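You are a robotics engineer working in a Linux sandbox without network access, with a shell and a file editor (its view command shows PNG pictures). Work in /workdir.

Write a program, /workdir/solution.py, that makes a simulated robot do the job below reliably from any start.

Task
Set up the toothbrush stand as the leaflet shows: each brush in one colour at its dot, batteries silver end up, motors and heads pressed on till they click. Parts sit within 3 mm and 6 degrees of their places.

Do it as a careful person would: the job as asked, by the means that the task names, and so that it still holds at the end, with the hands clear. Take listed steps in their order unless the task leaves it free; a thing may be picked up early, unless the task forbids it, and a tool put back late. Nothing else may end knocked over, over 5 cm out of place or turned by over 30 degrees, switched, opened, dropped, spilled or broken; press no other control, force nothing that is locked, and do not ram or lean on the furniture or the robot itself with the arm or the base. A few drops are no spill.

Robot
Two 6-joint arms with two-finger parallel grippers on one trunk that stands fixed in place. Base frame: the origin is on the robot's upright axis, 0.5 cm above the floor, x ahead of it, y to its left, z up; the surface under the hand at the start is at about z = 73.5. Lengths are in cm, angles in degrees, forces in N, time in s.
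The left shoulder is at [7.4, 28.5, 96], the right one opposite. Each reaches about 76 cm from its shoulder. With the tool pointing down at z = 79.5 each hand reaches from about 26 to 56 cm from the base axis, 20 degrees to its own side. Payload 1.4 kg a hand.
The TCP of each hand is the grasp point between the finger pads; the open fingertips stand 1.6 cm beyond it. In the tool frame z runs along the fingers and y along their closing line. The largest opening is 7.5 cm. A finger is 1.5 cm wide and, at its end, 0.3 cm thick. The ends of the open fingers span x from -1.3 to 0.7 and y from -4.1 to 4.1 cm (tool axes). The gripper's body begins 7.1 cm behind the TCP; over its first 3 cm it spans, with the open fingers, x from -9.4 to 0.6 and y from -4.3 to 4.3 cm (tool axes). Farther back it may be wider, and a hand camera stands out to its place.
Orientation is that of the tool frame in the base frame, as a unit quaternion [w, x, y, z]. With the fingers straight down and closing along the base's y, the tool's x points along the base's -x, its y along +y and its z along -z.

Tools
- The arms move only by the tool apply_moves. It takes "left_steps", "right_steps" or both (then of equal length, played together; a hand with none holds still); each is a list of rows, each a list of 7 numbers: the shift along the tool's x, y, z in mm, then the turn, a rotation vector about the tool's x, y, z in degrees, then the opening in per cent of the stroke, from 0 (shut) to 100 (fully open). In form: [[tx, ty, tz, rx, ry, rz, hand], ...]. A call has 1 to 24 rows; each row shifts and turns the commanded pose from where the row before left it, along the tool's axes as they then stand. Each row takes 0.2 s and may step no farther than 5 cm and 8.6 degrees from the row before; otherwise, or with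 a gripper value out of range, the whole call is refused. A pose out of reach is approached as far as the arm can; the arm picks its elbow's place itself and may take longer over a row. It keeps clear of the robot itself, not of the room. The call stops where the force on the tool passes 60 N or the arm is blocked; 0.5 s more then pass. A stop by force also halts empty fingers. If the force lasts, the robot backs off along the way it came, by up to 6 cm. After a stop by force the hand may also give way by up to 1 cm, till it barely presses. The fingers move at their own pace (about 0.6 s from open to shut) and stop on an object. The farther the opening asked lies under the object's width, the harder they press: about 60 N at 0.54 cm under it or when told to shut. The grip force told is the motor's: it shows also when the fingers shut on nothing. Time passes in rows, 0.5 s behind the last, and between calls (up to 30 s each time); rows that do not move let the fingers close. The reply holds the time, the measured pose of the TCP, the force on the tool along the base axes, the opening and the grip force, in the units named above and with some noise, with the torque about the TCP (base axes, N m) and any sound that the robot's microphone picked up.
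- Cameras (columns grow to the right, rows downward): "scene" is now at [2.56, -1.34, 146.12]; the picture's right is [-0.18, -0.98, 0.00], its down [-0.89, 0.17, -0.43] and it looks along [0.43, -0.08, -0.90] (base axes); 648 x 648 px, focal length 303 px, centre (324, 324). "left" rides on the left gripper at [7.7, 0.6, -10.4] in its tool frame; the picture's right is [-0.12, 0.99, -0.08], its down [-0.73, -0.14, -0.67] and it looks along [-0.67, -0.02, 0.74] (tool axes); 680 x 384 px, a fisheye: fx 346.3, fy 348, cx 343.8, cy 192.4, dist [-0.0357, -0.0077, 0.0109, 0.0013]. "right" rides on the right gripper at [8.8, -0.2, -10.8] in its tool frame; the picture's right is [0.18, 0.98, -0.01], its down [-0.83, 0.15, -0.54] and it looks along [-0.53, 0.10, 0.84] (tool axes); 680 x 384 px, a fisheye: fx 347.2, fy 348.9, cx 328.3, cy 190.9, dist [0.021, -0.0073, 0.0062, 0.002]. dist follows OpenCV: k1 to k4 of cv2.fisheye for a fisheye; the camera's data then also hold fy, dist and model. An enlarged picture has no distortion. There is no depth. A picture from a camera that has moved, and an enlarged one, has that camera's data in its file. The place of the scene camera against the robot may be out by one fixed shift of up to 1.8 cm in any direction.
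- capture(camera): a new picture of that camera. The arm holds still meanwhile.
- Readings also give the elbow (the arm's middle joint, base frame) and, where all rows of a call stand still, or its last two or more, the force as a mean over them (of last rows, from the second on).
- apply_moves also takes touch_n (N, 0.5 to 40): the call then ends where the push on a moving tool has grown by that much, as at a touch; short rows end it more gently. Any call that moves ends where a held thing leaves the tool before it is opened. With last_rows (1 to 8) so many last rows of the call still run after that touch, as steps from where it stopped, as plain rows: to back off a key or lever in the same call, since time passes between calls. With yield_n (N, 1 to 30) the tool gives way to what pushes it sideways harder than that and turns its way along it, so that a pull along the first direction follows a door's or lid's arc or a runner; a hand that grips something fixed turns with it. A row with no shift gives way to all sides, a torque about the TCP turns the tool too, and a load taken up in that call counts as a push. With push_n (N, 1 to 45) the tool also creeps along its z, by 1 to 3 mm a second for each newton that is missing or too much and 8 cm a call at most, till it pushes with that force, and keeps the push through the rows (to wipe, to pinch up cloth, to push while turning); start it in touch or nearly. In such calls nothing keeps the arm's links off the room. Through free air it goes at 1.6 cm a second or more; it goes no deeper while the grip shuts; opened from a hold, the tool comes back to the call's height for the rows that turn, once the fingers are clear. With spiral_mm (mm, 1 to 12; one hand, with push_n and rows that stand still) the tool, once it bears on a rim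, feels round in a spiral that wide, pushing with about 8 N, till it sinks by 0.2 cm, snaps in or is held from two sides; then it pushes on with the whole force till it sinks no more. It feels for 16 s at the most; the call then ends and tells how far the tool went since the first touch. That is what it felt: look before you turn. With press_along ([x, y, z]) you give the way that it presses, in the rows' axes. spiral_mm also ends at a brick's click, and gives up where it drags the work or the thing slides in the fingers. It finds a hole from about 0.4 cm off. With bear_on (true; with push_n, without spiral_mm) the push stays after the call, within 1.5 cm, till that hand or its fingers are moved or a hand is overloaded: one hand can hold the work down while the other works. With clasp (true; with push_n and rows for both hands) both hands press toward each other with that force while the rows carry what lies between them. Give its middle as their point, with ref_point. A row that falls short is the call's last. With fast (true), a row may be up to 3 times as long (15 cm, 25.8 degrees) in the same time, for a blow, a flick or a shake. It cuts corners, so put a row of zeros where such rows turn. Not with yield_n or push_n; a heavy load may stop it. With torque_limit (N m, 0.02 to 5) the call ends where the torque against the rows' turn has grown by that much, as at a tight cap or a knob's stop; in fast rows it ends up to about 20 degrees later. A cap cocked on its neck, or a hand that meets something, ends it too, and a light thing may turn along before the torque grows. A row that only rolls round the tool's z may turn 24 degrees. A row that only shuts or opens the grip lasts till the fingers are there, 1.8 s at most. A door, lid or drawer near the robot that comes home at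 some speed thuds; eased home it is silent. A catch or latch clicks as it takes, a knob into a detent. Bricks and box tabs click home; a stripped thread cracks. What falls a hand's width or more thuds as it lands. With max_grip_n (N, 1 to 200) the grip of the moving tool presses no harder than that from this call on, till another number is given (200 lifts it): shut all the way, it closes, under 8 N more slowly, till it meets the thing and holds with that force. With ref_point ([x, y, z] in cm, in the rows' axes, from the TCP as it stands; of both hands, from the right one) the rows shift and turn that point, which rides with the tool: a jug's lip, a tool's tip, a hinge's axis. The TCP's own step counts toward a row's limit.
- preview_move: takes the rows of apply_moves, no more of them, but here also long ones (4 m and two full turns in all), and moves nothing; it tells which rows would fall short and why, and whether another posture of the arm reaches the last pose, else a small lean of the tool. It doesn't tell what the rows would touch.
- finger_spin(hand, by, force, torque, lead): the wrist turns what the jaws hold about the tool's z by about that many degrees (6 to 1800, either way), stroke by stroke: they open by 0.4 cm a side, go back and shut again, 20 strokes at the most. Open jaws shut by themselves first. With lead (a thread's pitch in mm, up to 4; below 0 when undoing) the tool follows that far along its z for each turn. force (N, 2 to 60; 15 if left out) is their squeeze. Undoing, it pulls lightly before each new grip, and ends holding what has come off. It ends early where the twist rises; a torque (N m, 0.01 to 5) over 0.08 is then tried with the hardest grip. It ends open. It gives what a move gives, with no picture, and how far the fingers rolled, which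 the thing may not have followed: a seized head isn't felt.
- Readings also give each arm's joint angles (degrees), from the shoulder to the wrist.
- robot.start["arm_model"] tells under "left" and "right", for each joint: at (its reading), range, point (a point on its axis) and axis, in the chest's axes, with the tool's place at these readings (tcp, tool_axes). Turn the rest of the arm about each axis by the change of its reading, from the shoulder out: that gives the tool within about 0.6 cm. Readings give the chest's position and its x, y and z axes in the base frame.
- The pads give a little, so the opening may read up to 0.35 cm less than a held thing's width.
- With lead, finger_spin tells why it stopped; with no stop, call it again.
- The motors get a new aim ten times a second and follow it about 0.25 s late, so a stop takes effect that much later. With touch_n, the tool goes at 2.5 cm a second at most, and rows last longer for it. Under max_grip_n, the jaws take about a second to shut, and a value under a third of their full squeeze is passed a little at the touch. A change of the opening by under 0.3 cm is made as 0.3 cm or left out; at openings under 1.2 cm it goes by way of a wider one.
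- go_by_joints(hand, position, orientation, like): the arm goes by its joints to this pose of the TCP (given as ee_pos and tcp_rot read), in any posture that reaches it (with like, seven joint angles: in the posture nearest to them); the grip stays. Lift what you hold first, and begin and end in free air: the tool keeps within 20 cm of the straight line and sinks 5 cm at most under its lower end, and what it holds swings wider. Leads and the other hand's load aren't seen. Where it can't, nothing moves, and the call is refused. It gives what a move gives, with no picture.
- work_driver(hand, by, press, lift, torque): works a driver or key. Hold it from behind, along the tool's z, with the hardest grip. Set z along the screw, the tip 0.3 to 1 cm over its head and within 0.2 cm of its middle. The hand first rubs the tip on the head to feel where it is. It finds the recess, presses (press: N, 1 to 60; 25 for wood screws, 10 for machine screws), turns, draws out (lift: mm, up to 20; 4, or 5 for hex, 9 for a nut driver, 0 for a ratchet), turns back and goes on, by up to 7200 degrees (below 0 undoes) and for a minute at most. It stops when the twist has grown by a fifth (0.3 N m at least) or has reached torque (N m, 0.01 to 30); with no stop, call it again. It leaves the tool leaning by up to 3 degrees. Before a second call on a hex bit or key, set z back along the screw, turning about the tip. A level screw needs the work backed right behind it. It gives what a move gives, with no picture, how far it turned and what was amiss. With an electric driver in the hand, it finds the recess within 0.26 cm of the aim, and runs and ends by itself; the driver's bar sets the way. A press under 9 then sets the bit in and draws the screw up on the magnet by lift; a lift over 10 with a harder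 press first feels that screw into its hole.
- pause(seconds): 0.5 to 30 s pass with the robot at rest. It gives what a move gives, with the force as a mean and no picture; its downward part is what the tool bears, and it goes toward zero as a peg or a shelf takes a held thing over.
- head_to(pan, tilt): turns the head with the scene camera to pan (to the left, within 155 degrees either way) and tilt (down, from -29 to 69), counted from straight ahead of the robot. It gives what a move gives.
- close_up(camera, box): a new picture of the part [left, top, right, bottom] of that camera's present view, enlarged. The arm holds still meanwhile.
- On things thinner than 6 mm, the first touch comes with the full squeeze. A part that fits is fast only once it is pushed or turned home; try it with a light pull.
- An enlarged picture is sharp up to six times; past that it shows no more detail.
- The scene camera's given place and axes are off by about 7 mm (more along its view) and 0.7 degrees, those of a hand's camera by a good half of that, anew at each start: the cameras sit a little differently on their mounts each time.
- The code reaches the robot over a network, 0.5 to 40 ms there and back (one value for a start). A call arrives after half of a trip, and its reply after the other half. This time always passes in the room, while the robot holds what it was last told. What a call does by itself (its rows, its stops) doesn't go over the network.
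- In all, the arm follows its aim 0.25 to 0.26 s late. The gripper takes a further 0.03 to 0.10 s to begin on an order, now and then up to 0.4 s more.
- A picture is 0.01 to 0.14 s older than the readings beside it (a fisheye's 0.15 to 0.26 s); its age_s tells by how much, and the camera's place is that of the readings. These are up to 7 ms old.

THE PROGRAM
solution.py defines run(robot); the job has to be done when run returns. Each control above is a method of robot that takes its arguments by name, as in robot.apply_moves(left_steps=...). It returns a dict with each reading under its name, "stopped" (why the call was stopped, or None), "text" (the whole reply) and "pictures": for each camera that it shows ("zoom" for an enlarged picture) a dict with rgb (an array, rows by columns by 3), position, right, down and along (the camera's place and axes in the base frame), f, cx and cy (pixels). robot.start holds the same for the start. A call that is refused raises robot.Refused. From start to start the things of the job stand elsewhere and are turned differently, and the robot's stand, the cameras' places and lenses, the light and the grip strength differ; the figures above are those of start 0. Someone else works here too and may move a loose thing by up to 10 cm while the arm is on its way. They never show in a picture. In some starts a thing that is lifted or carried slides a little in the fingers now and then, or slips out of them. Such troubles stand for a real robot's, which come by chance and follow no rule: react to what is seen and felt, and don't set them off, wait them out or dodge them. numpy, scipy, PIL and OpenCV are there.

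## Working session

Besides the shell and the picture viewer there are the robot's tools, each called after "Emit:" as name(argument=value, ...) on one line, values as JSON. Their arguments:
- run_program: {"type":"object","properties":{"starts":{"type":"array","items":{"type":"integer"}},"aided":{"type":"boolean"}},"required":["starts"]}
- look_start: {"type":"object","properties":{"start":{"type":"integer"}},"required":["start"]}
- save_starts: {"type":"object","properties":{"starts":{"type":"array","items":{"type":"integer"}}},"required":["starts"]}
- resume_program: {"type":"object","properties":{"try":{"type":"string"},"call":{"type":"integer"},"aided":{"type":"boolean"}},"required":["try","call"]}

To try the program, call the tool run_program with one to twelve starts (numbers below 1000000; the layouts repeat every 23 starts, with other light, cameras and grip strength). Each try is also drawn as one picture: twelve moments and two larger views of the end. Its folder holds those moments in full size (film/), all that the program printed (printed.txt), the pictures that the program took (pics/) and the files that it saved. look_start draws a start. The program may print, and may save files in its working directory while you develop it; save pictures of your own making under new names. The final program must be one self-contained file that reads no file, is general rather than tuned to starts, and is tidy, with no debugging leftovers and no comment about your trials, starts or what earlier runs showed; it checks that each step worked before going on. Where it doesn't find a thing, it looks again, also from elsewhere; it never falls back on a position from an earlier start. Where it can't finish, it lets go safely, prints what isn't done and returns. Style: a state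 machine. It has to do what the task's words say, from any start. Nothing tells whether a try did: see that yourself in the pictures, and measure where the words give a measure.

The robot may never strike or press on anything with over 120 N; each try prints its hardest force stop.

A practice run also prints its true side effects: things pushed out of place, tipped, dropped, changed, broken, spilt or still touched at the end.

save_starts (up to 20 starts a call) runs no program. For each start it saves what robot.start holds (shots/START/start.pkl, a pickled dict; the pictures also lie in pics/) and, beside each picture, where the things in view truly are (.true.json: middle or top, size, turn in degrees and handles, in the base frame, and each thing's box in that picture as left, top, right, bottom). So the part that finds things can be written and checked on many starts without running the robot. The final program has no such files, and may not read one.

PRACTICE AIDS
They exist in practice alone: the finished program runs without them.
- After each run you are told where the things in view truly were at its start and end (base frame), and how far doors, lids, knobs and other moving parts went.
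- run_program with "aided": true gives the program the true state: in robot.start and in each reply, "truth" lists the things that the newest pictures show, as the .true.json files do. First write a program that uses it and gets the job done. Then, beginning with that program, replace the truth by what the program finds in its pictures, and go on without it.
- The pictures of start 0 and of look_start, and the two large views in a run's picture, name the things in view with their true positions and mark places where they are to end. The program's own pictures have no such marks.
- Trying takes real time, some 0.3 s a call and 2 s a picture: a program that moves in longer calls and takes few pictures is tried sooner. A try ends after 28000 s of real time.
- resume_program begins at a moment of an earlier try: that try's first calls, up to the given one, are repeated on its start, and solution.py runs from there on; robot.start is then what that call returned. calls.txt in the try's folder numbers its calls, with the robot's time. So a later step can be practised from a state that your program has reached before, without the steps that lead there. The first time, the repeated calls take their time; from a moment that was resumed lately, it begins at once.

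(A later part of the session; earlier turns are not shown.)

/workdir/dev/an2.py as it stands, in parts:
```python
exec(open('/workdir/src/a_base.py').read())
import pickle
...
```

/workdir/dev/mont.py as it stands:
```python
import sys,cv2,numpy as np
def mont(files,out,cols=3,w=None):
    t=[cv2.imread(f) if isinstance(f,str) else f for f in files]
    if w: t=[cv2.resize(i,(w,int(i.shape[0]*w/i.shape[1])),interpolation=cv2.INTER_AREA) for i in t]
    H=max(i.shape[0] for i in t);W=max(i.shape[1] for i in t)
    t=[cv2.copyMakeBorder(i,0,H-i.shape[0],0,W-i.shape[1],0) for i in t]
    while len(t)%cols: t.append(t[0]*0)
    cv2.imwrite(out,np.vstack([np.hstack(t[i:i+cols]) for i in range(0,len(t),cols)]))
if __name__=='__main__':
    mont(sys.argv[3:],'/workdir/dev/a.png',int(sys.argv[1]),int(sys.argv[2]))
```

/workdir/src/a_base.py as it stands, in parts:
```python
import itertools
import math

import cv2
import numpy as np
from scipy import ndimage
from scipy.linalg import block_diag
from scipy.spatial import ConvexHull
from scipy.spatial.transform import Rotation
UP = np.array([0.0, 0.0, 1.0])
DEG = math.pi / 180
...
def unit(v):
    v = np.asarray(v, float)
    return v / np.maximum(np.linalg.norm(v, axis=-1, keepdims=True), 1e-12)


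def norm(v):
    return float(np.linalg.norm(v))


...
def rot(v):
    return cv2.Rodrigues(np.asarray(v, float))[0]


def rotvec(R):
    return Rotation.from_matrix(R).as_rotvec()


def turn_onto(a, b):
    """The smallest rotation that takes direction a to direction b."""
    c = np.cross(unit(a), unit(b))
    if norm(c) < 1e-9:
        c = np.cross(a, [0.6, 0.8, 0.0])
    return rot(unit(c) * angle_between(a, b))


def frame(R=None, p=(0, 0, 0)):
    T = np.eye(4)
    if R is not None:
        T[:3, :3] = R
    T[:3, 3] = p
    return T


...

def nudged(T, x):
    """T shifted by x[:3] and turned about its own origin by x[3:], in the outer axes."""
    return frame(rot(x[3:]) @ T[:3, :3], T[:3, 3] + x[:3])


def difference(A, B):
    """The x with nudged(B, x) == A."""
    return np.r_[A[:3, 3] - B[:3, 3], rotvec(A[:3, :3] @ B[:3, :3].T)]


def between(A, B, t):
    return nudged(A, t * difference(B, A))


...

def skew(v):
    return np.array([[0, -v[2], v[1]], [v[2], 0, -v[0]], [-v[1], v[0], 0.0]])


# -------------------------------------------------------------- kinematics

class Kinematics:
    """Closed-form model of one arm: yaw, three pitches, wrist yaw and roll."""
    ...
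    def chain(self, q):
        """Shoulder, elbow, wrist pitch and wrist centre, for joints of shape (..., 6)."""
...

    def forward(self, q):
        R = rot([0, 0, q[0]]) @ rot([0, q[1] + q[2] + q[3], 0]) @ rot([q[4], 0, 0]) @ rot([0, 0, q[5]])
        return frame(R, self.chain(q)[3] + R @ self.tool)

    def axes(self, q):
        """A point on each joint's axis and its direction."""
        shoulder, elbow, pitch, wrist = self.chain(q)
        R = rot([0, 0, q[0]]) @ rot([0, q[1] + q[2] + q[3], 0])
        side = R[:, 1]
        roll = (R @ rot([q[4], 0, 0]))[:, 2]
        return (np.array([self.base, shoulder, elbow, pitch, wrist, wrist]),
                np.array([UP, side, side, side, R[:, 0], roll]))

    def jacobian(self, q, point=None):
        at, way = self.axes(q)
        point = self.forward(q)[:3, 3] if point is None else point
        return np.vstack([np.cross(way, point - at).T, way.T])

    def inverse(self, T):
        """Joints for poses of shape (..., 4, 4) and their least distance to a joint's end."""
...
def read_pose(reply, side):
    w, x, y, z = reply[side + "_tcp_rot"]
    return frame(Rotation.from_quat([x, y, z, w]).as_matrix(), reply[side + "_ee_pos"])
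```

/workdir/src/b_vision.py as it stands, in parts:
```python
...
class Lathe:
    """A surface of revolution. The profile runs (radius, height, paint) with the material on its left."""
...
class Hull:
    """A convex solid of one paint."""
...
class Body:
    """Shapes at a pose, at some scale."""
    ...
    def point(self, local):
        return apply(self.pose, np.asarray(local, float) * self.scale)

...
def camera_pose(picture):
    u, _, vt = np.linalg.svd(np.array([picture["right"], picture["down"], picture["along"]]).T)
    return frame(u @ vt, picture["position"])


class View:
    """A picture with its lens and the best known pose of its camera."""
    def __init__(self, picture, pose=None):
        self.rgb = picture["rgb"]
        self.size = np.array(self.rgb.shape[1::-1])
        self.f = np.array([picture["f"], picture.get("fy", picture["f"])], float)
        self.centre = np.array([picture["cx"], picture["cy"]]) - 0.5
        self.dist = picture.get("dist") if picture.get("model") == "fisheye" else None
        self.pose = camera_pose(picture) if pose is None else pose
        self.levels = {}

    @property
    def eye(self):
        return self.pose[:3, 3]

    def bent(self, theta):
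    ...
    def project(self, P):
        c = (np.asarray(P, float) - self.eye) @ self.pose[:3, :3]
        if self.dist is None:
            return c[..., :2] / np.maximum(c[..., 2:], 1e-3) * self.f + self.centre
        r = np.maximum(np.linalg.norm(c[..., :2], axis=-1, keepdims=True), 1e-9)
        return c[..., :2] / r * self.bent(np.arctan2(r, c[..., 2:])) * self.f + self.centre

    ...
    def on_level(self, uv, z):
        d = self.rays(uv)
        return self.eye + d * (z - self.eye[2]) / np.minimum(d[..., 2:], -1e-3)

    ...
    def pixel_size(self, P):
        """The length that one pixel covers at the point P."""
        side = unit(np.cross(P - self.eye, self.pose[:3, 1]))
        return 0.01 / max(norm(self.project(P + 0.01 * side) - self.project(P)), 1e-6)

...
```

```bash
cd /workdir && python3 - <<'EOF'
s=open('src/a_base.py').read()
i=s.index("    def forward(self, q):"); j=s.index("    def axes(self, q):")
s=s[:i]+'''    def forward(self, q):
        q = np.asarray(q, float)
        R = about(2, q[..., 0]) @ about(1, q[..., 1:4].sum(-1)) @ about(0, q[..., 4]) @ about(2, q[..., 5])
        return frame(R, self.chain(q)[3] + R @ self.tool)

'''+s[j:]
s=s.replace('''        R = rot([0, 0, q[0]]) @ rot([0, q[1] + q[2] + q[3], 0])
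        side = R[:, 1]
        roll = (R @ rot([q[4], 0, 0]))[:, 2]''','''        R = about(2, q[0]) @ about(1, q[1:4].sum())
        side = R[:, 1]
        roll = (R @ about(0, q[4]))[:, 2]''')
i=s.index("def frame("); j=s.index("def nudged(")
s=s[:i]+'''def about(axis, angle):
    """Rotations about the x (0), y (1) or z (2) axis, one for each angle."""
    angle = np.asarray(angle, float)
    i, j = (axis + 1) % 3, (axis + 2) % 3
    R = np.zeros(angle.shape + (3, 3))
    R[..., axis, axis] = 1
    R[..., i, i] = R[..., j, j] = np.cos(angle)
    R[..., j, i], R[..., i, j] = np.sin(angle), -np.sin(angle)
    return R


def frame(R=None, p=(0, 0, 0)):
    R, p = np.eye(3) if R is None else R, np.asarray(p, float)
    T = np.zeros(np.broadcast_shapes(R.shape[:-2], p.shape[:-1]) + (4, 4))
    T[..., :3, :3], T[..., :3, 3], T[..., 3, 3] = R, p, 1
    return T


def inv(T):
    R = np.swapaxes(T[..., :3, :3], -1, -2)
    return frame(R, -(R @ T[..., :3, 3:])[..., 0])


def apply(T, P):
    return np.asarray(P, float) @ T[:3, :3].T + T[:3, 3]


def apply_each(T, P):
    """Points (m, 3) carried by each of the poses (n, 4, 4)."""
    return P @ np.swapaxes(T[:, :3, :3], 1, 2) + T[:, None, :3, 3]


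def shifted(T, d):
    return frame(T[..., :3, :3], T[..., :3, 3] + d)


'''+s[j:]
i=s.index("def skew("); j=s.index("# -------------------------------------------------------------- kinematics")
s=s[:i]+'''def bearing(v):
    return math.atan2(v[1], v[0])


def leaning(course, lean):
    """The tool's axes with its camera facing along course and its fingers leaning that way from straight down."""
    return about(2, course) @ about(1, math.pi - np.asarray(lean))


'''+s[j:]
s=s.replace("import math\n","import math\nfrom dataclasses import dataclass\n").replace("from scipy import ndimage\n","").replace("from scipy.spatial import ConvexHull","from scipy.sparse.csgraph import dijkstra\nfrom scipy.spatial import ConvexHull")
open('src/a_base.py','w').write(s)
EOF
cat > src/c_parts.py <<'EOF'


# ------------------------------------------------------------------- parts

COLOURS = ("blue", "red", "green")
SOCKET_X = (-4.8, 1.0, 6.8)
BEAKER_X, TUBE_X, ROW_Y, DOT_Y, PLATE_TOP = -11.64, 12.28, 0.17, -3.35, 1.6
RINGS = [(x, 1.45, 2.0, 4.2) for x in SOCKET_X] + [(BEAKER_X, 2.55, 3.13, 2.7), (TUBE_X, 1.6, 2.1, 3.0)]
HOLDER_TOP = 0.8


def rounded_box(length, width, height, r):
    ball = unit([p for p in itertools.product((0, 0.41, 1), repeat=3) if max(p) == 1])
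    corner = np.array([length, width, height]) / 2 - r + r * ball
    return np.vstack([corner * s + height / 2 * UP for s in itertools.product((-1, 1), repeat=3)])


def oval(a, b, h, count=24):
    phi = np.arange(count) * 2 * math.pi / count
    return np.stack([a * np.cos(phi), b * np.sin(phi), h + 0 * phi], 1)


def stand_shapes(colours):
    rings = [Lathe([(outer, PLATE_TOP, "white"), (outer, top, "white"), (inner, top, "white"),
                    (inner, PLATE_TOP, "white")], frame(p=[x, ROW_Y, 0])) for x, inner, outer, top in RINGS]
    dots = [Lathe([(0.8, 0, c), (0, 0, c)], frame(p=[x, DOT_Y, PLATE_TOP + 0.01])) for x, c in zip(SOCKET_X, colours)]
    return rings + dots + [Hull(rounded_box(30, 9.5, PLATE_TOP - 0.001, 0.3), "white")]


def handle_shapes(c):
    return [Lathe([(0, 0, c), (1.25, 0, c), (1.35, 0.15, c), (1.35, 6.2, c), (1.07, 6.2, c), (1.07, 7.05, c),
                   (1.0, 7.2, c), (0.85, 7.2, c), (0.82, 3.2, c), (0, 3.2, c)])]


def battery_shapes(c):
    return [Lathe([(0, 0, c), (0.71, 0, c), (0.71, 3.6, "silver"), (0.71, 4.9, "silver"), (0.265, 4.9, "steel"),
                   (0.265, 5.05, "steel"), (0, 5.05, "steel")])]


def motor_shapes(c):
    return [Lathe([(0, 2.2, c), (1.15, 2.2, c), (1.22, 0, c), (1.35, 0, c), (1.355, 2.62, "white"), (1.355, 3.39, c),
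                   (1.27, 4.3, c), (0.9, 5.6, c), (0.24, 5.6, "steel"), (0.24, 7.08, "steel"), (0.16, 7.2, "steel"),
                   (0, 7.2, "steel")])]


def head_shapes(c):
    return [Lathe([(0, 0, c), (0.72, 0, c), (0.71, 1.8, c), (0.355, 3.4, c), (0.32, 5.15, c)]),
            Lathe([(0, -0.3, "white"), (0.655, -0.3, "white"), (0.655, 0.3, "white"), (0.585, 0.3, "white"),
                   (0.585, 0.99, "white"), (0, 0.99, "white")], frame(about(0, 90 * DEG), [0, 0, 5.7]))]


def tube_shapes(c):
    return [Hull(np.vstack([oval(1.63, 1.63, 2.1), oval(2.325, 0.15, 11.6)]), c),
            Lathe([(0, 0, "white"), (1.5, 0, "white"), (1.5, 2.1, "white")])]


def beaker_shapes(c):
    return [Lathe([(0, 0, c), (2.3, 0, c), (2.845, 8.5, c), (2.78, 8.6, c), (2.5, 8.6, c), (2.0, 0.4, c), (0, 0.4, c)])]


@dataclass(eq=False)
class Kind:
    """One sort of part, at the size that goes with a 30 cm stand; heights count from its foot."""
    name: str
    shapes: object
    tiers: tuple        # (from, to, radius) of the cylinders that enclose it
    patch: float        # the height of the middle of its own colour
    grips: tuple        # (height, width across x, width across y or None) where it may be held
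    squeeze: float
    seat: float         # the height of its foot over the stand's underside, once it is home
    entry: float        # how far it travels from the mouth of its place until it is home
    keyed: bool = False
    clicks: bool = False

    @property
    def length(self):
        return self.tiers[-1][1]

    @property
    def radius(self):
        return self.tiers[0][2]


HANDLE = Kind("handle", handle_shapes, ((0, 6.2, 1.35), (6.2, 7.2, 1.07)), 3.5,
              ((5.0, 2.7, 2.7),), 30, 1.6, 2.6)
BATTERY = Kind("battery", battery_shapes, ((0, 5.05, 0.71),), 1.8,
               ((4.1, 1.42, 1.42),), 25, 4.8, 4.0)
MOTOR = Kind("motor", motor_shapes, ((0, 4.6, 1.35), (4.6, 5.6, 1.15), (5.6, 7.2, 0.3)), 2.7,
             ((2.6, 2.7, 2.7),), 50, 7.8, 1.0, clicks=True)
HEAD = Kind("head", head_shapes, ((0, 2.6, 0.72), (2.6, 5.0, 0.5), (5.0, 6.36, 0.85)), 2.0,
            ((5.7, 1.31, 1.3),), 50, 13.4, 1.6, keyed=True, clicks=True)
TUBE = Kind("tube", tube_shapes, ((0, 2.1, 1.5), (2.1, 7.0, 1.95), (7.0, 11.6, 2.3)), 6.8,
            ((9.0, None, 1.1),), 20, 1.6, 1.4, keyed=True)
BEAKER = Kind("beaker", beaker_shapes, ((0, 4.3, 2.55), (4.3, 8.6, 2.85)), 4.5,
              ((7.2, 5.55, 5.55),), 20, 1.6, 1.1)
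STEPS = ((HANDLE,), (BATTERY,), (MOTOR,), (HEAD,), (TUBE, BEAKER))
KINDS_OF = {**{c: (HANDLE, MOTOR, HEAD) for c in COLOURS}, "black": (BATTERY,), "teal": (TUBE,), "yellow": (BEAKER,)}


class Part(Body):
    """A part of the set. Its state is "missing", "loose", "held", "placed" (at its place) or "home"."""

    def __init__(self, kind, colour, pose=None, scale=1.0):
        super().__init__(kind.shapes(colour), pose, scale)
        self.kind, self.colour, self.state = kind, colour, "missing"
        self.socket = None
        self.tries = 0

    def __str__(self):
        return self.kind.name if self.colour not in COLOURS else f"{self.colour} {self.kind.name}"

    @property
    def axis(self):
        return self.pose[:3, 2]

    @property
    def middle(self):
        return self.point(self.kind.length / 2 * UP)

    @property
    def upright(self):
        return self.axis[2] > 0.9

    def skin(self):
        """Points all over the part, in its own axes."""
        return self.scale * np.vstack([oval(r, r, h, 6 if r < 1 else 10) for low, high, r in self.kind.tiers
                                       for h in np.linspace(low, high, 2 + int((high - low) / 3))])


def finger_shapes(opening):
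    tip = [(0.53, 0, 1.6), (0.53, 0.28, 1.6), (-0.7, 0, 1.6), (-0.7, 0.28, 1.6)]
    kink = [(0.5, 0, -0.92), (0.5, 0.73, -0.92), (-2.45, -0.03, -0.92), (-2.45, 0.44, -0.92)]
    root = [(0.65, 0.3, -5.4), (0.65, 2.43, -5.4), (-6.5, 0.53, -3.6), (-6.5, 1.2, -3.6), (-6.5, 0.3, -5.4)]
    return [Hull([(x, side * (opening / 2 + t), z) for x, t, z in piece], "robot")
            for side in (1, -1) for piece in (tip + kink, kink + root)]


def palm_shapes(opening):
    half = opening / 2 + 3.6
    outline = ((1.2, -5.0), (1.2, -10), (-9.5, -10), (-9.5, -3.3))
    return [Hull([(x, y, z) for x, z in outline for y in (-half, half)], "robot")]


def rod(a, b, r):
    length = norm(b - a)
    return Lathe([(0, -r, "robot"), (r, -r, "robot"), (r, length + r, "robot"), (0, length + r, "robot")],
                 frame(turn_onto(UP, b - a), a))


def hand_balls(opening):
    """Balls (x, y, z, radius) in the tool's axes that fill the fingers, the gripper and its camera."""
    balls = []
    for z, back, front_t, back_t, count in ((1.45, -0.75, 0.3, 0.3, 3), (0.6, -1.4, 0.46, 0.36, 3),
                                            (-0.3, -2.0, 0.62, 0.42, 4), (-1.3, -3.0, 0.9, 0.6, 5),
                                            (-2.4, -4.7, 1.3, 0.9, 5), (-3.7, -6.5, 1.8, 1.3, 5),
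                                            (-5.7, -9.4, 2.5, 3.3, 6)):
        for s in np.linspace(0, 1, count):
            r = (front_t + s * (back_t - front_t)) / 2
            x = (0.58 - front_t / 2) * (1 - s) + (back + back_t / 2) * s
            balls += [(x, side * (opening / 2 + r), z, r) for side in (1, -1)]
    balls += [(x, y, -8.6, 1.9) for x in (-0.9, -4.4, -7.9) for y in (-3.2, 0, 3.2)]
    balls += [(-4.4, 0, -12, 3.3), (-4.4, 0, -16.6, 3.5), (1, 0, -13, 1.2), (3.5, 0, -13, 1.2), (6, 0, -13, 1.2)]
    return np.array(balls)
EOF
cat > src/d_arm.py <<'EOF'


# -------------------------------------------------------------------- arms

FULL_OPENING = 7.5
STIFFNESS = np.array([80, 80, 80, 12, 10, 10]) * 100.0    # N cm per radian
FRICTION = np.array([0.55, 1.0, 0.7, 0.6, 0.75, 0.65]) * DEG
ERROR_MEAN = np.r_[np.zeros(6), 0, 0.4, 0.3, 1.0, 0.1, 0.1, [-0.1] * 6, np.zeros(6)]
ERROR_SIZE = np.r_[1.2, 1.5, 2, 2.5, 2.5, 2.5, 0.15, 0.4, 0.8, 1.0, 0.2, 0.2, [0.08] * 6, [0.1] * 3, [0.3] * 3]


class Trouble(Exception):
    """A step didn't go as it should."""


class Stopped(Trouble):
    """The robot ended a move early."""


class Arm:
    """One arm with its gripper and camera. Poses are true ones unless they are called read or aimed."""

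    def __init__(self, robot, side):
        self.robot, self.side, self.reply = robot, side, robot.start
        self.outward = 1 if side == "left" else -1
        self.kin = Kinematics(robot.start["arm_model"][side], np.array(robot.start["chest position"]))
        self.ends = self.kin.low.copy(), self.kin.high.copy()
        self.reading = self.aim = read_pose(robot.start, side)
        self.lens = robot.start["pictures"][side]
        self.mount = inv(self.reading) @ camera_pose(self.lens)
        self.mount_fix = np.eye(4)
        self.errors = ERROR_MEAN.copy()
        self.local = np.eye(4)
        self.lag = np.array([-FRICTION, FRICTION])
        self.gap = FULL_OPENING
        self.held = self.hold = None
        self.heard = ""

    # The motors' readings against the truth: offsets, sag under the arm's weight, play, and the tool's seat.

    def error_terms(self, q, strain):
        """What each joint error adds to each joint, for read joints (..., 6) and the motors' pull on them."""
        shoulder, elbow, pitch, wrist = self.kin.chain(q)
        hand = (self.kin.forward(q) @ [-4.4, 0, -9, 1])[..., :3]
        plane = about(2, q[..., 0]) @ about(1, q[..., 1:4].sum(-1))
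        masses = [((shoulder + elbow) / 2, 1.3), ((elbow + pitch) / 2, 1.0), ((pitch + 3 * wrist) / 4, 0.85), (hand, 0.7)]
        terms = np.zeros(q.shape + (18,))
        terms[..., :6] = np.eye(6)
        for i, at in enumerate((shoulder, elbow, pitch, wrist)):
            moment = sum(0.098 * m * np.cross(UP, p - at) for p, m in masses[i:])
            terms[..., i + 1, 6 + i] = (moment * plane[..., 0 if i == 3 else 1]).sum(-1)
        terms[..., 3, 10], terms[..., 4, 11] = np.tanh(terms[..., 3, 8] / 0.08), np.tanh(terms[..., 4, 9] / 0.08)
        terms[..., 12:] = np.eye(6) * np.tanh(strain / (0.3 * DEG))
        return terms * DEG

    def tool_seat(self):
        return frame(rot(self.errors[21:] * DEG), self.errors[18:21])

    def model(self, q, strain):
        return self.kin.forward(q + self.error_terms(q, strain) @ self.errors[:18]) @ self.tool_seat()

    def joints_for(self, T, strain=0.0):
        """The joints that are read when the tool truly is at T."""
        true = q = self.kin.inverse(T @ inv(self.tool_seat() @ self.local))[0]
        for _ in range(3):
            q = true - self.error_terms(q, strain) @ self.errors[:18]
        return q

    def set_errors(self, errors):
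        self.errors, self.local = errors, np.eye(4)
        offset = self.error_terms(self.joints, 0.0) @ errors[:18]
        self.kin.low, self.kin.high = self.ends[0] + np.maximum(offset, 0), self.ends[1] + np.minimum(offset, 0)

    @property
    def joints(self):
        return self.kin.inverse(self.reading)[0]

    @property
    def strain(self):
        return self.kin.inverse(self.aim)[0] - self.joints

    @property
    def pose(self):
        return self.model(self.joints, self.strain) @ self.local

    @property
    def posture(self):
        return self.kin.inverse(self.pose)[0]

    @property
    def opening(self):
        return self.reply[self.side + "_opening"]

    @property
    def force(self):
        return np.array(self.reply.get(self.side + "_mean force", self.reply[self.side + "_wrist_force"]))

    # Moves.

    def note(self, reply):
        self.reply, self.reading = reply, read_pose(reply, self.side)
        self.heard += reply["text"]
        if reply["stopped"]:
            self.aim = self.reading
        if self.held:
            self.held.pose = self.pose @ self.hold
        if reply["stopped"]:
            raise Stopped(reply["stopped"])

    def play(self, aims, still=2, **options):
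        """Aims the motors at each set of joints in turn, a row apiece, and then rests for some rows."""
        rows, aim, hand = [], self.aim, 100 * self.gap / FULL_OPENING
        for q in aims:
            goal = self.kin.forward(np.clip(q, self.ends[0] + [0, 0, 2 * DEG, 0, 0, 0], self.ends[1]))
            d = difference(goal, aim)
            for left in range(max(1, math.ceil(max(norm(d[:3]) / 4.9, norm(d[3:]) / (8.5 * DEG)))), 0, -1):
                step = inv(aim) @ between(aim, goal, 1 / left)
                rows.append([*(step[:3, 3] * 10), *(rotvec(step[:3, :3]) / DEG), hand])
                aim = aim @ step
            aim = goal
        rows += [[0, 0, 0, 0, 0, 0, hand]] * still
        self.aim = aim
        for i in range(0, len(rows), 24):
            steps = {self.side + "_steps": np.array(rows[i:i + 24], float).tolist()}
            self.note(self.robot.apply_moves(**steps, **options))

    def lead(self, way):
        """How far the aim has to run ahead of joints that turn this way, to overcome their friction."""
        return np.where(way > 0, self.lag[1], self.lag[0])

    def learn_lag(self, travel):
        """Takes the lag of the joints that have just come far enough to show it."""
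        for j in np.flatnonzero(np.abs(travel) > 1.2 * DEG):
            lag = self.lag[int(travel[j] > 0)]
            lag[j] += 0.5 * np.clip(self.strain[j] - lag[j], -DEG, DEG)

    def follow(self, postures, pace=1.0, still=2, **options):
        """Goes through true postures, easing in and out, with the aim running ahead of the friction."""
        corners = np.vstack([self.joints, self.joints_for(self.kin.forward(np.array(postures)))])
        path = np.vstack([np.linspace(a, b, 8) for a, b in zip(corners, corners[1:])])
        T = self.kin.forward(path)
        shift = np.linalg.norm(np.diff(T[:, :3, 3], axis=0), axis=1)
        turn = np.linalg.norm(np.diff(T[:, :3, :3], axis=0), axis=(1, 2)) / math.sqrt(2)
        effort = np.r_[0, np.cumsum(np.maximum(shift / 3.5, turn / (7 * DEG)) / pace + 1e-9)]
        count = math.ceil(effort[-1] + 2.4)
        speed = np.minimum(np.minimum(np.arange(1, count + 1) / 2.5, np.arange(count, 0, -1) / 4.5), 1)
        ticks = np.r_[0, np.cumsum(speed)] / speed.sum() * effort[-1]
        q = np.stack([np.interp(ticks, effort, path[:, j]) for j in range(6)], 1)
        aims, ahead, run = [], self.strain, np.zeros(6)
        for before, after in zip(q, q[1:]):
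            step = after - before
            run = np.where(step * run < 0, step, run + step)
            ahead = np.where(np.abs(run) > 0.08 * DEG, self.lead(run), ahead)
            aims.append(after + ahead)
        self.play(aims, still, **options)
        if still > 1:
            self.learn_lag(run)

    def line(self, T, pace=1.0, still=2, **options):
        start = self.pose
        count = math.ceil(norm(T[:3, 3] - start[:3, 3]) / 1.5 + 1e-6)
        poses = np.array([between(start, T, (i + 1) / count) for i in range(count)])
        self.follow(self.kin.inverse(poses)[0], pace, still, **options)

    def sinking(self, q):
        """The way that each joint is to come in by: that of a descent, and yaw against wrist yaw."""
        way = np.sign(np.linalg.lstsq(self.kin.jacobian(q), np.r_[-UP, 0, 0, 0], rcond=None)[0])
        way[[0, 4, 5]] = 1
        return way

    def settle(self, T, point, within, tries=5):
        """Brings the tool to T, judged at a point that rides with it. Sticking joints can't make small steps,
        so each try backs off and comes in with a run-up. Returns how far off the point is sideways."""
        way = self.sinking(self.joints)
        goal, spot = self.joints_for(T, way), apply(inv(T), point)
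        for _ in range(tries):
            aim = goal + self.lead(way)
            back = goal - way * np.array([1.3, 2.2, 1.6, 1.6, 1.8, 1.6]) * DEG + self.lead(-way)
            self.play([aim + s * (back - aim) for s in (1, 1, 0.5, 0.3, 0.15, 0)], 3)
            self.lag[(way > 0).astype(int), range(6)] += 0.75 * np.clip(goal - self.joints, -DEG, DEG)
            miss = apply(self.pose, spot) - point
            log('settle', self.side, miss, (self.joints - goal) / DEG)  #DBG
            if norm(miss[:2]) < within and abs(miss[2]) < 0.1 + within:
                break
        return norm(miss[:2])

    def grip(self, gap, squeeze=None):
        """Opens or shuts the fingers to a gap in cm."""
        self.gap = float(np.clip(gap, 0, FULL_OPENING))
        self.play([], 2, **({} if squeeze is None else {"max_grip_n": squeeze}))

    def anchor(self):
        """Gives the robot the aim outright, so that the rows from here on start from a known pose."""
        x, y, z, w = Rotation.from_matrix(self.aim[:3, :3]).as_quat().tolist()
        try:
            self.note(self.robot.go_by_joints(hand=self.side, position=self.aim[:3, 3].tolist(),
                                              orientation=[w, x, y, z]))
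        except self.robot.Refused:
            log('anchor refused')  #DBG
            self.play([])

    # Pictures.

    def look(self, point=None, size=14.0):
        """The camera's whole view, or an enlarged one that spans size (cm) around a point."""
        if point is None:
            picture = self.robot.capture(camera=self.side)["pictures"][self.side]
            self.reading = camera_pose(picture) @ inv(self.mount)
        else:
            whole = View(self.lens, self.pose @ self.mount_fix @ self.mount)
            half = int(np.clip(size / 2 / whole.pixel_size(point), 56, whole.size.min() / 2))
            u, v = np.clip(whole.project(point), half, whole.size - half).astype(int).tolist()
            box = [u - half, v - half, u + half, v + half]
            picture = self.robot.close_up(camera=self.side, box=box)["pictures"]["zoom"]
        return HandView(picture, self)

    def bodies(self, pose=None):
        """The arm as a camera sees it."""
        pose = self.pose if pose is None else pose
        shoulder, elbow, pitch, wrist = self.kin.chain(self.kin.inverse(pose)[0])
        ends = [(self.kin.base - 5 * UP, shoulder, 6), (shoulder, elbow, 5), (elbow, pitch, 5),
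                (pitch, apply(pose, [-4.4, 0, -12]), 4), (wrist, self.yaw_motor(self.kin.inverse(pose)[0]), 4.2)]
        links = [rod(apply(inv(pose), a), apply(inv(pose), b), r) for a, b, r in ends]
        return Body(finger_shapes(self.opening) + palm_shapes(self.opening) + links, pose)

    def yaw_motor(self, q):
        return self.kin.chain(q)[3] - 6.0 * (about(2, q[..., 0]) @ about(1, q[..., 1:4].sum(-1)))[..., 0]

    def balls(self, q, opening, load=None):
        """Centres (n, m, 3) and radii (m) of balls that fill the arm in true postures q, with a load's points."""
        hand = np.vstack([hand_balls(opening), np.r_[self.mount[:3, 3] + [0.5, 0, -0.9], 2.1]])
        if load is not None:
            hand = np.vstack([hand, np.c_[load, np.zeros(len(load))]])
        shoulder, elbow, pitch, _ = self.kin.chain(q)
        links = [self.yaw_motor(q), (shoulder + 2 * elbow) / 3] + [elbow + s * (pitch - elbow) for s in np.linspace(0, 1, 5)]
        centres = np.concatenate([apply_each(self.kin.forward(q), hand[:, :3]), np.stack(links, 1)], 1)
        return centres, np.r_[hand[:, 3], np.full(len(links), 4.3)]


class HandView(View):
    """A picture from a hand, with the state of the arm that took it."""

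    def __init__(self, picture, arm):
        self.in_tool = arm.mount_fix @ inv(arm.reading) @ camera_pose(picture)
        super().__init__(picture, arm.pose @ self.in_tool)
        self.arm, self.joints, self.strain, self.own = arm, arm.joints, arm.strain, arm.bodies()

    @property
    def tool(self):
        return self.pose @ inv(self.in_tool)

    @property
    def screens(self):
        """The bodies of the robot that stood in the picture."""
        self.own.pose = self.tool
        return [self.own, *self.robot]

    def remodel(self):
        self.pose = self.arm.model(self.joints, self.strain) @ self.in_tool

    def adopt(self):
        """Lets the arm take this view's fitted pose as its own."""
        self.arm.local = inv(self.arm.model(self.joints, self.strain)) @ self.tool
EOF
python3 - <<'EOF'
s=open('/workdir/src/b_vision.py').read()
s=s.replace('''        self.levels = {}

    @property
    def eye(self):
        return self.pose[:3, 3]
''','''        self.levels, self.robot = {}, []

    @property
    def eye(self):
        return self.pose[:3, 3]

    @property
    def screens(self):
        """The bodies of the robot that stood in the picture."""
        return self.robot
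''')
open('/workdir/src/b_vision.py','w').write(s)
s=open('/workdir/src/d_arm.py').read()
s=s.replace('''        """The bodies of the robot that stood in the picture."""\n''','')
open('/workdir/src/d_arm.py','w').write(s)
EOF
cat > dev/t9.py <<'EOF'
exec(open('/workdir/dev/common.py').read())
# plate corners from two scene views and start poses
for s,uvs in((0,[(92,433),(48,603),(573,487),(524,342)]),(22,[(155*648/620,381*648/620),(141*648/620,495*648/620)]),(11,[(437*648/620,285*648/620),(509*648/620,374*648/620)]),(17,[(337*648/620,483*648/620),(289*648/620,576*648/620)])):
    st=pickle.load(open(f'shots/{s}/start.pkl','rb')); v=View(st['pictures']['scene']); print(s,v.eye,v.on_level(np.array(uvs,float),89.3)[:,:2].tolist())
Q=[]
for d in glob.glob('shots/*'):
    st=pickle.load(open(d+'/start.pkl','rb'))
    for h,sg in(('left',1),('right',-1)):
        k=Kinematics(st['arm_model'][h],np.array(st['chest position'])); T=read_pose(st,h); Q.append(np.r_[T[:3,3]*[1,sg,1],k.inverse(T)[0]/DEG*[sg,1,1,1,1,1]])
print(np.min(Q,0),np.max(Q,0))
print(st['text'][-600:])
EOF
python3 dev/t9.py | cut -c1-400
```

```text
0 [  2.56  -1.34 146.12] [[15.810519247522851, 37.9633165042817], [-7.2146278417123835, 40.92994692773832], [-7.682476622438335, -41.389361220750374], [17.842182346953464, -45.48894408203653]]
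22 [  3.18  10.98 188.66] [[15.664301826086227, 44.53260632507923], [-6.65036701607273, 43.312374388694124]]
11 [ 11.35  -5.7  188.99] [[15.90767334765513, -43.47752979392391], [-7.5357662300838815, -42.99316946108772]]
17 [ 17.78 -34.61 187.19] [[12.879953440852171, -43.32269559829487], [-6.236573301683997, -42.52995230190203]]
[ 19.26   2.13  94.73 -47.34  -1.    77.31  68.97  -0.96 -51.29] [ 38.31  53.02 102.72  52.09  24.09 108.74  86.73   0.96  49.11]
orce: [-0.3, 0.2, -0.3]
left_wrist_torque: [0.01, 0.02, 0.01]
left_opening: 7.49
left_grip_force: 0.0
left_joint angles: [31.2, 15.6, 0.0, 90.7, 73.8, 89.4, 30.4]
left_elbow: [13.79, 25.3, 121.41]
right_ee_pos: [27.14, -45.1, 96.0]
right_tcp_rot: [-0.009, 0.008, 1.0, 0.001]
right_wrist_force: [0.3, 0.0, 0.1]
right_wrist_torque: [-0.01, 0.05, -0.01]
right_opening: 7.49
right_grip_force: 0.1
right_joint angles: [-30.5, 6.4, 0.0, 102.5, 71.9, 90.4, -29.6]
right_elbow: [10.29, -32.5, 122.19]
chest position: [-0.0, -0.01, 95.99]
chest axes: [[1.0, -0.0001, 0.0], [0.0001, 1.0, 0.0], [0.0, 0.0, 1.0]]
```

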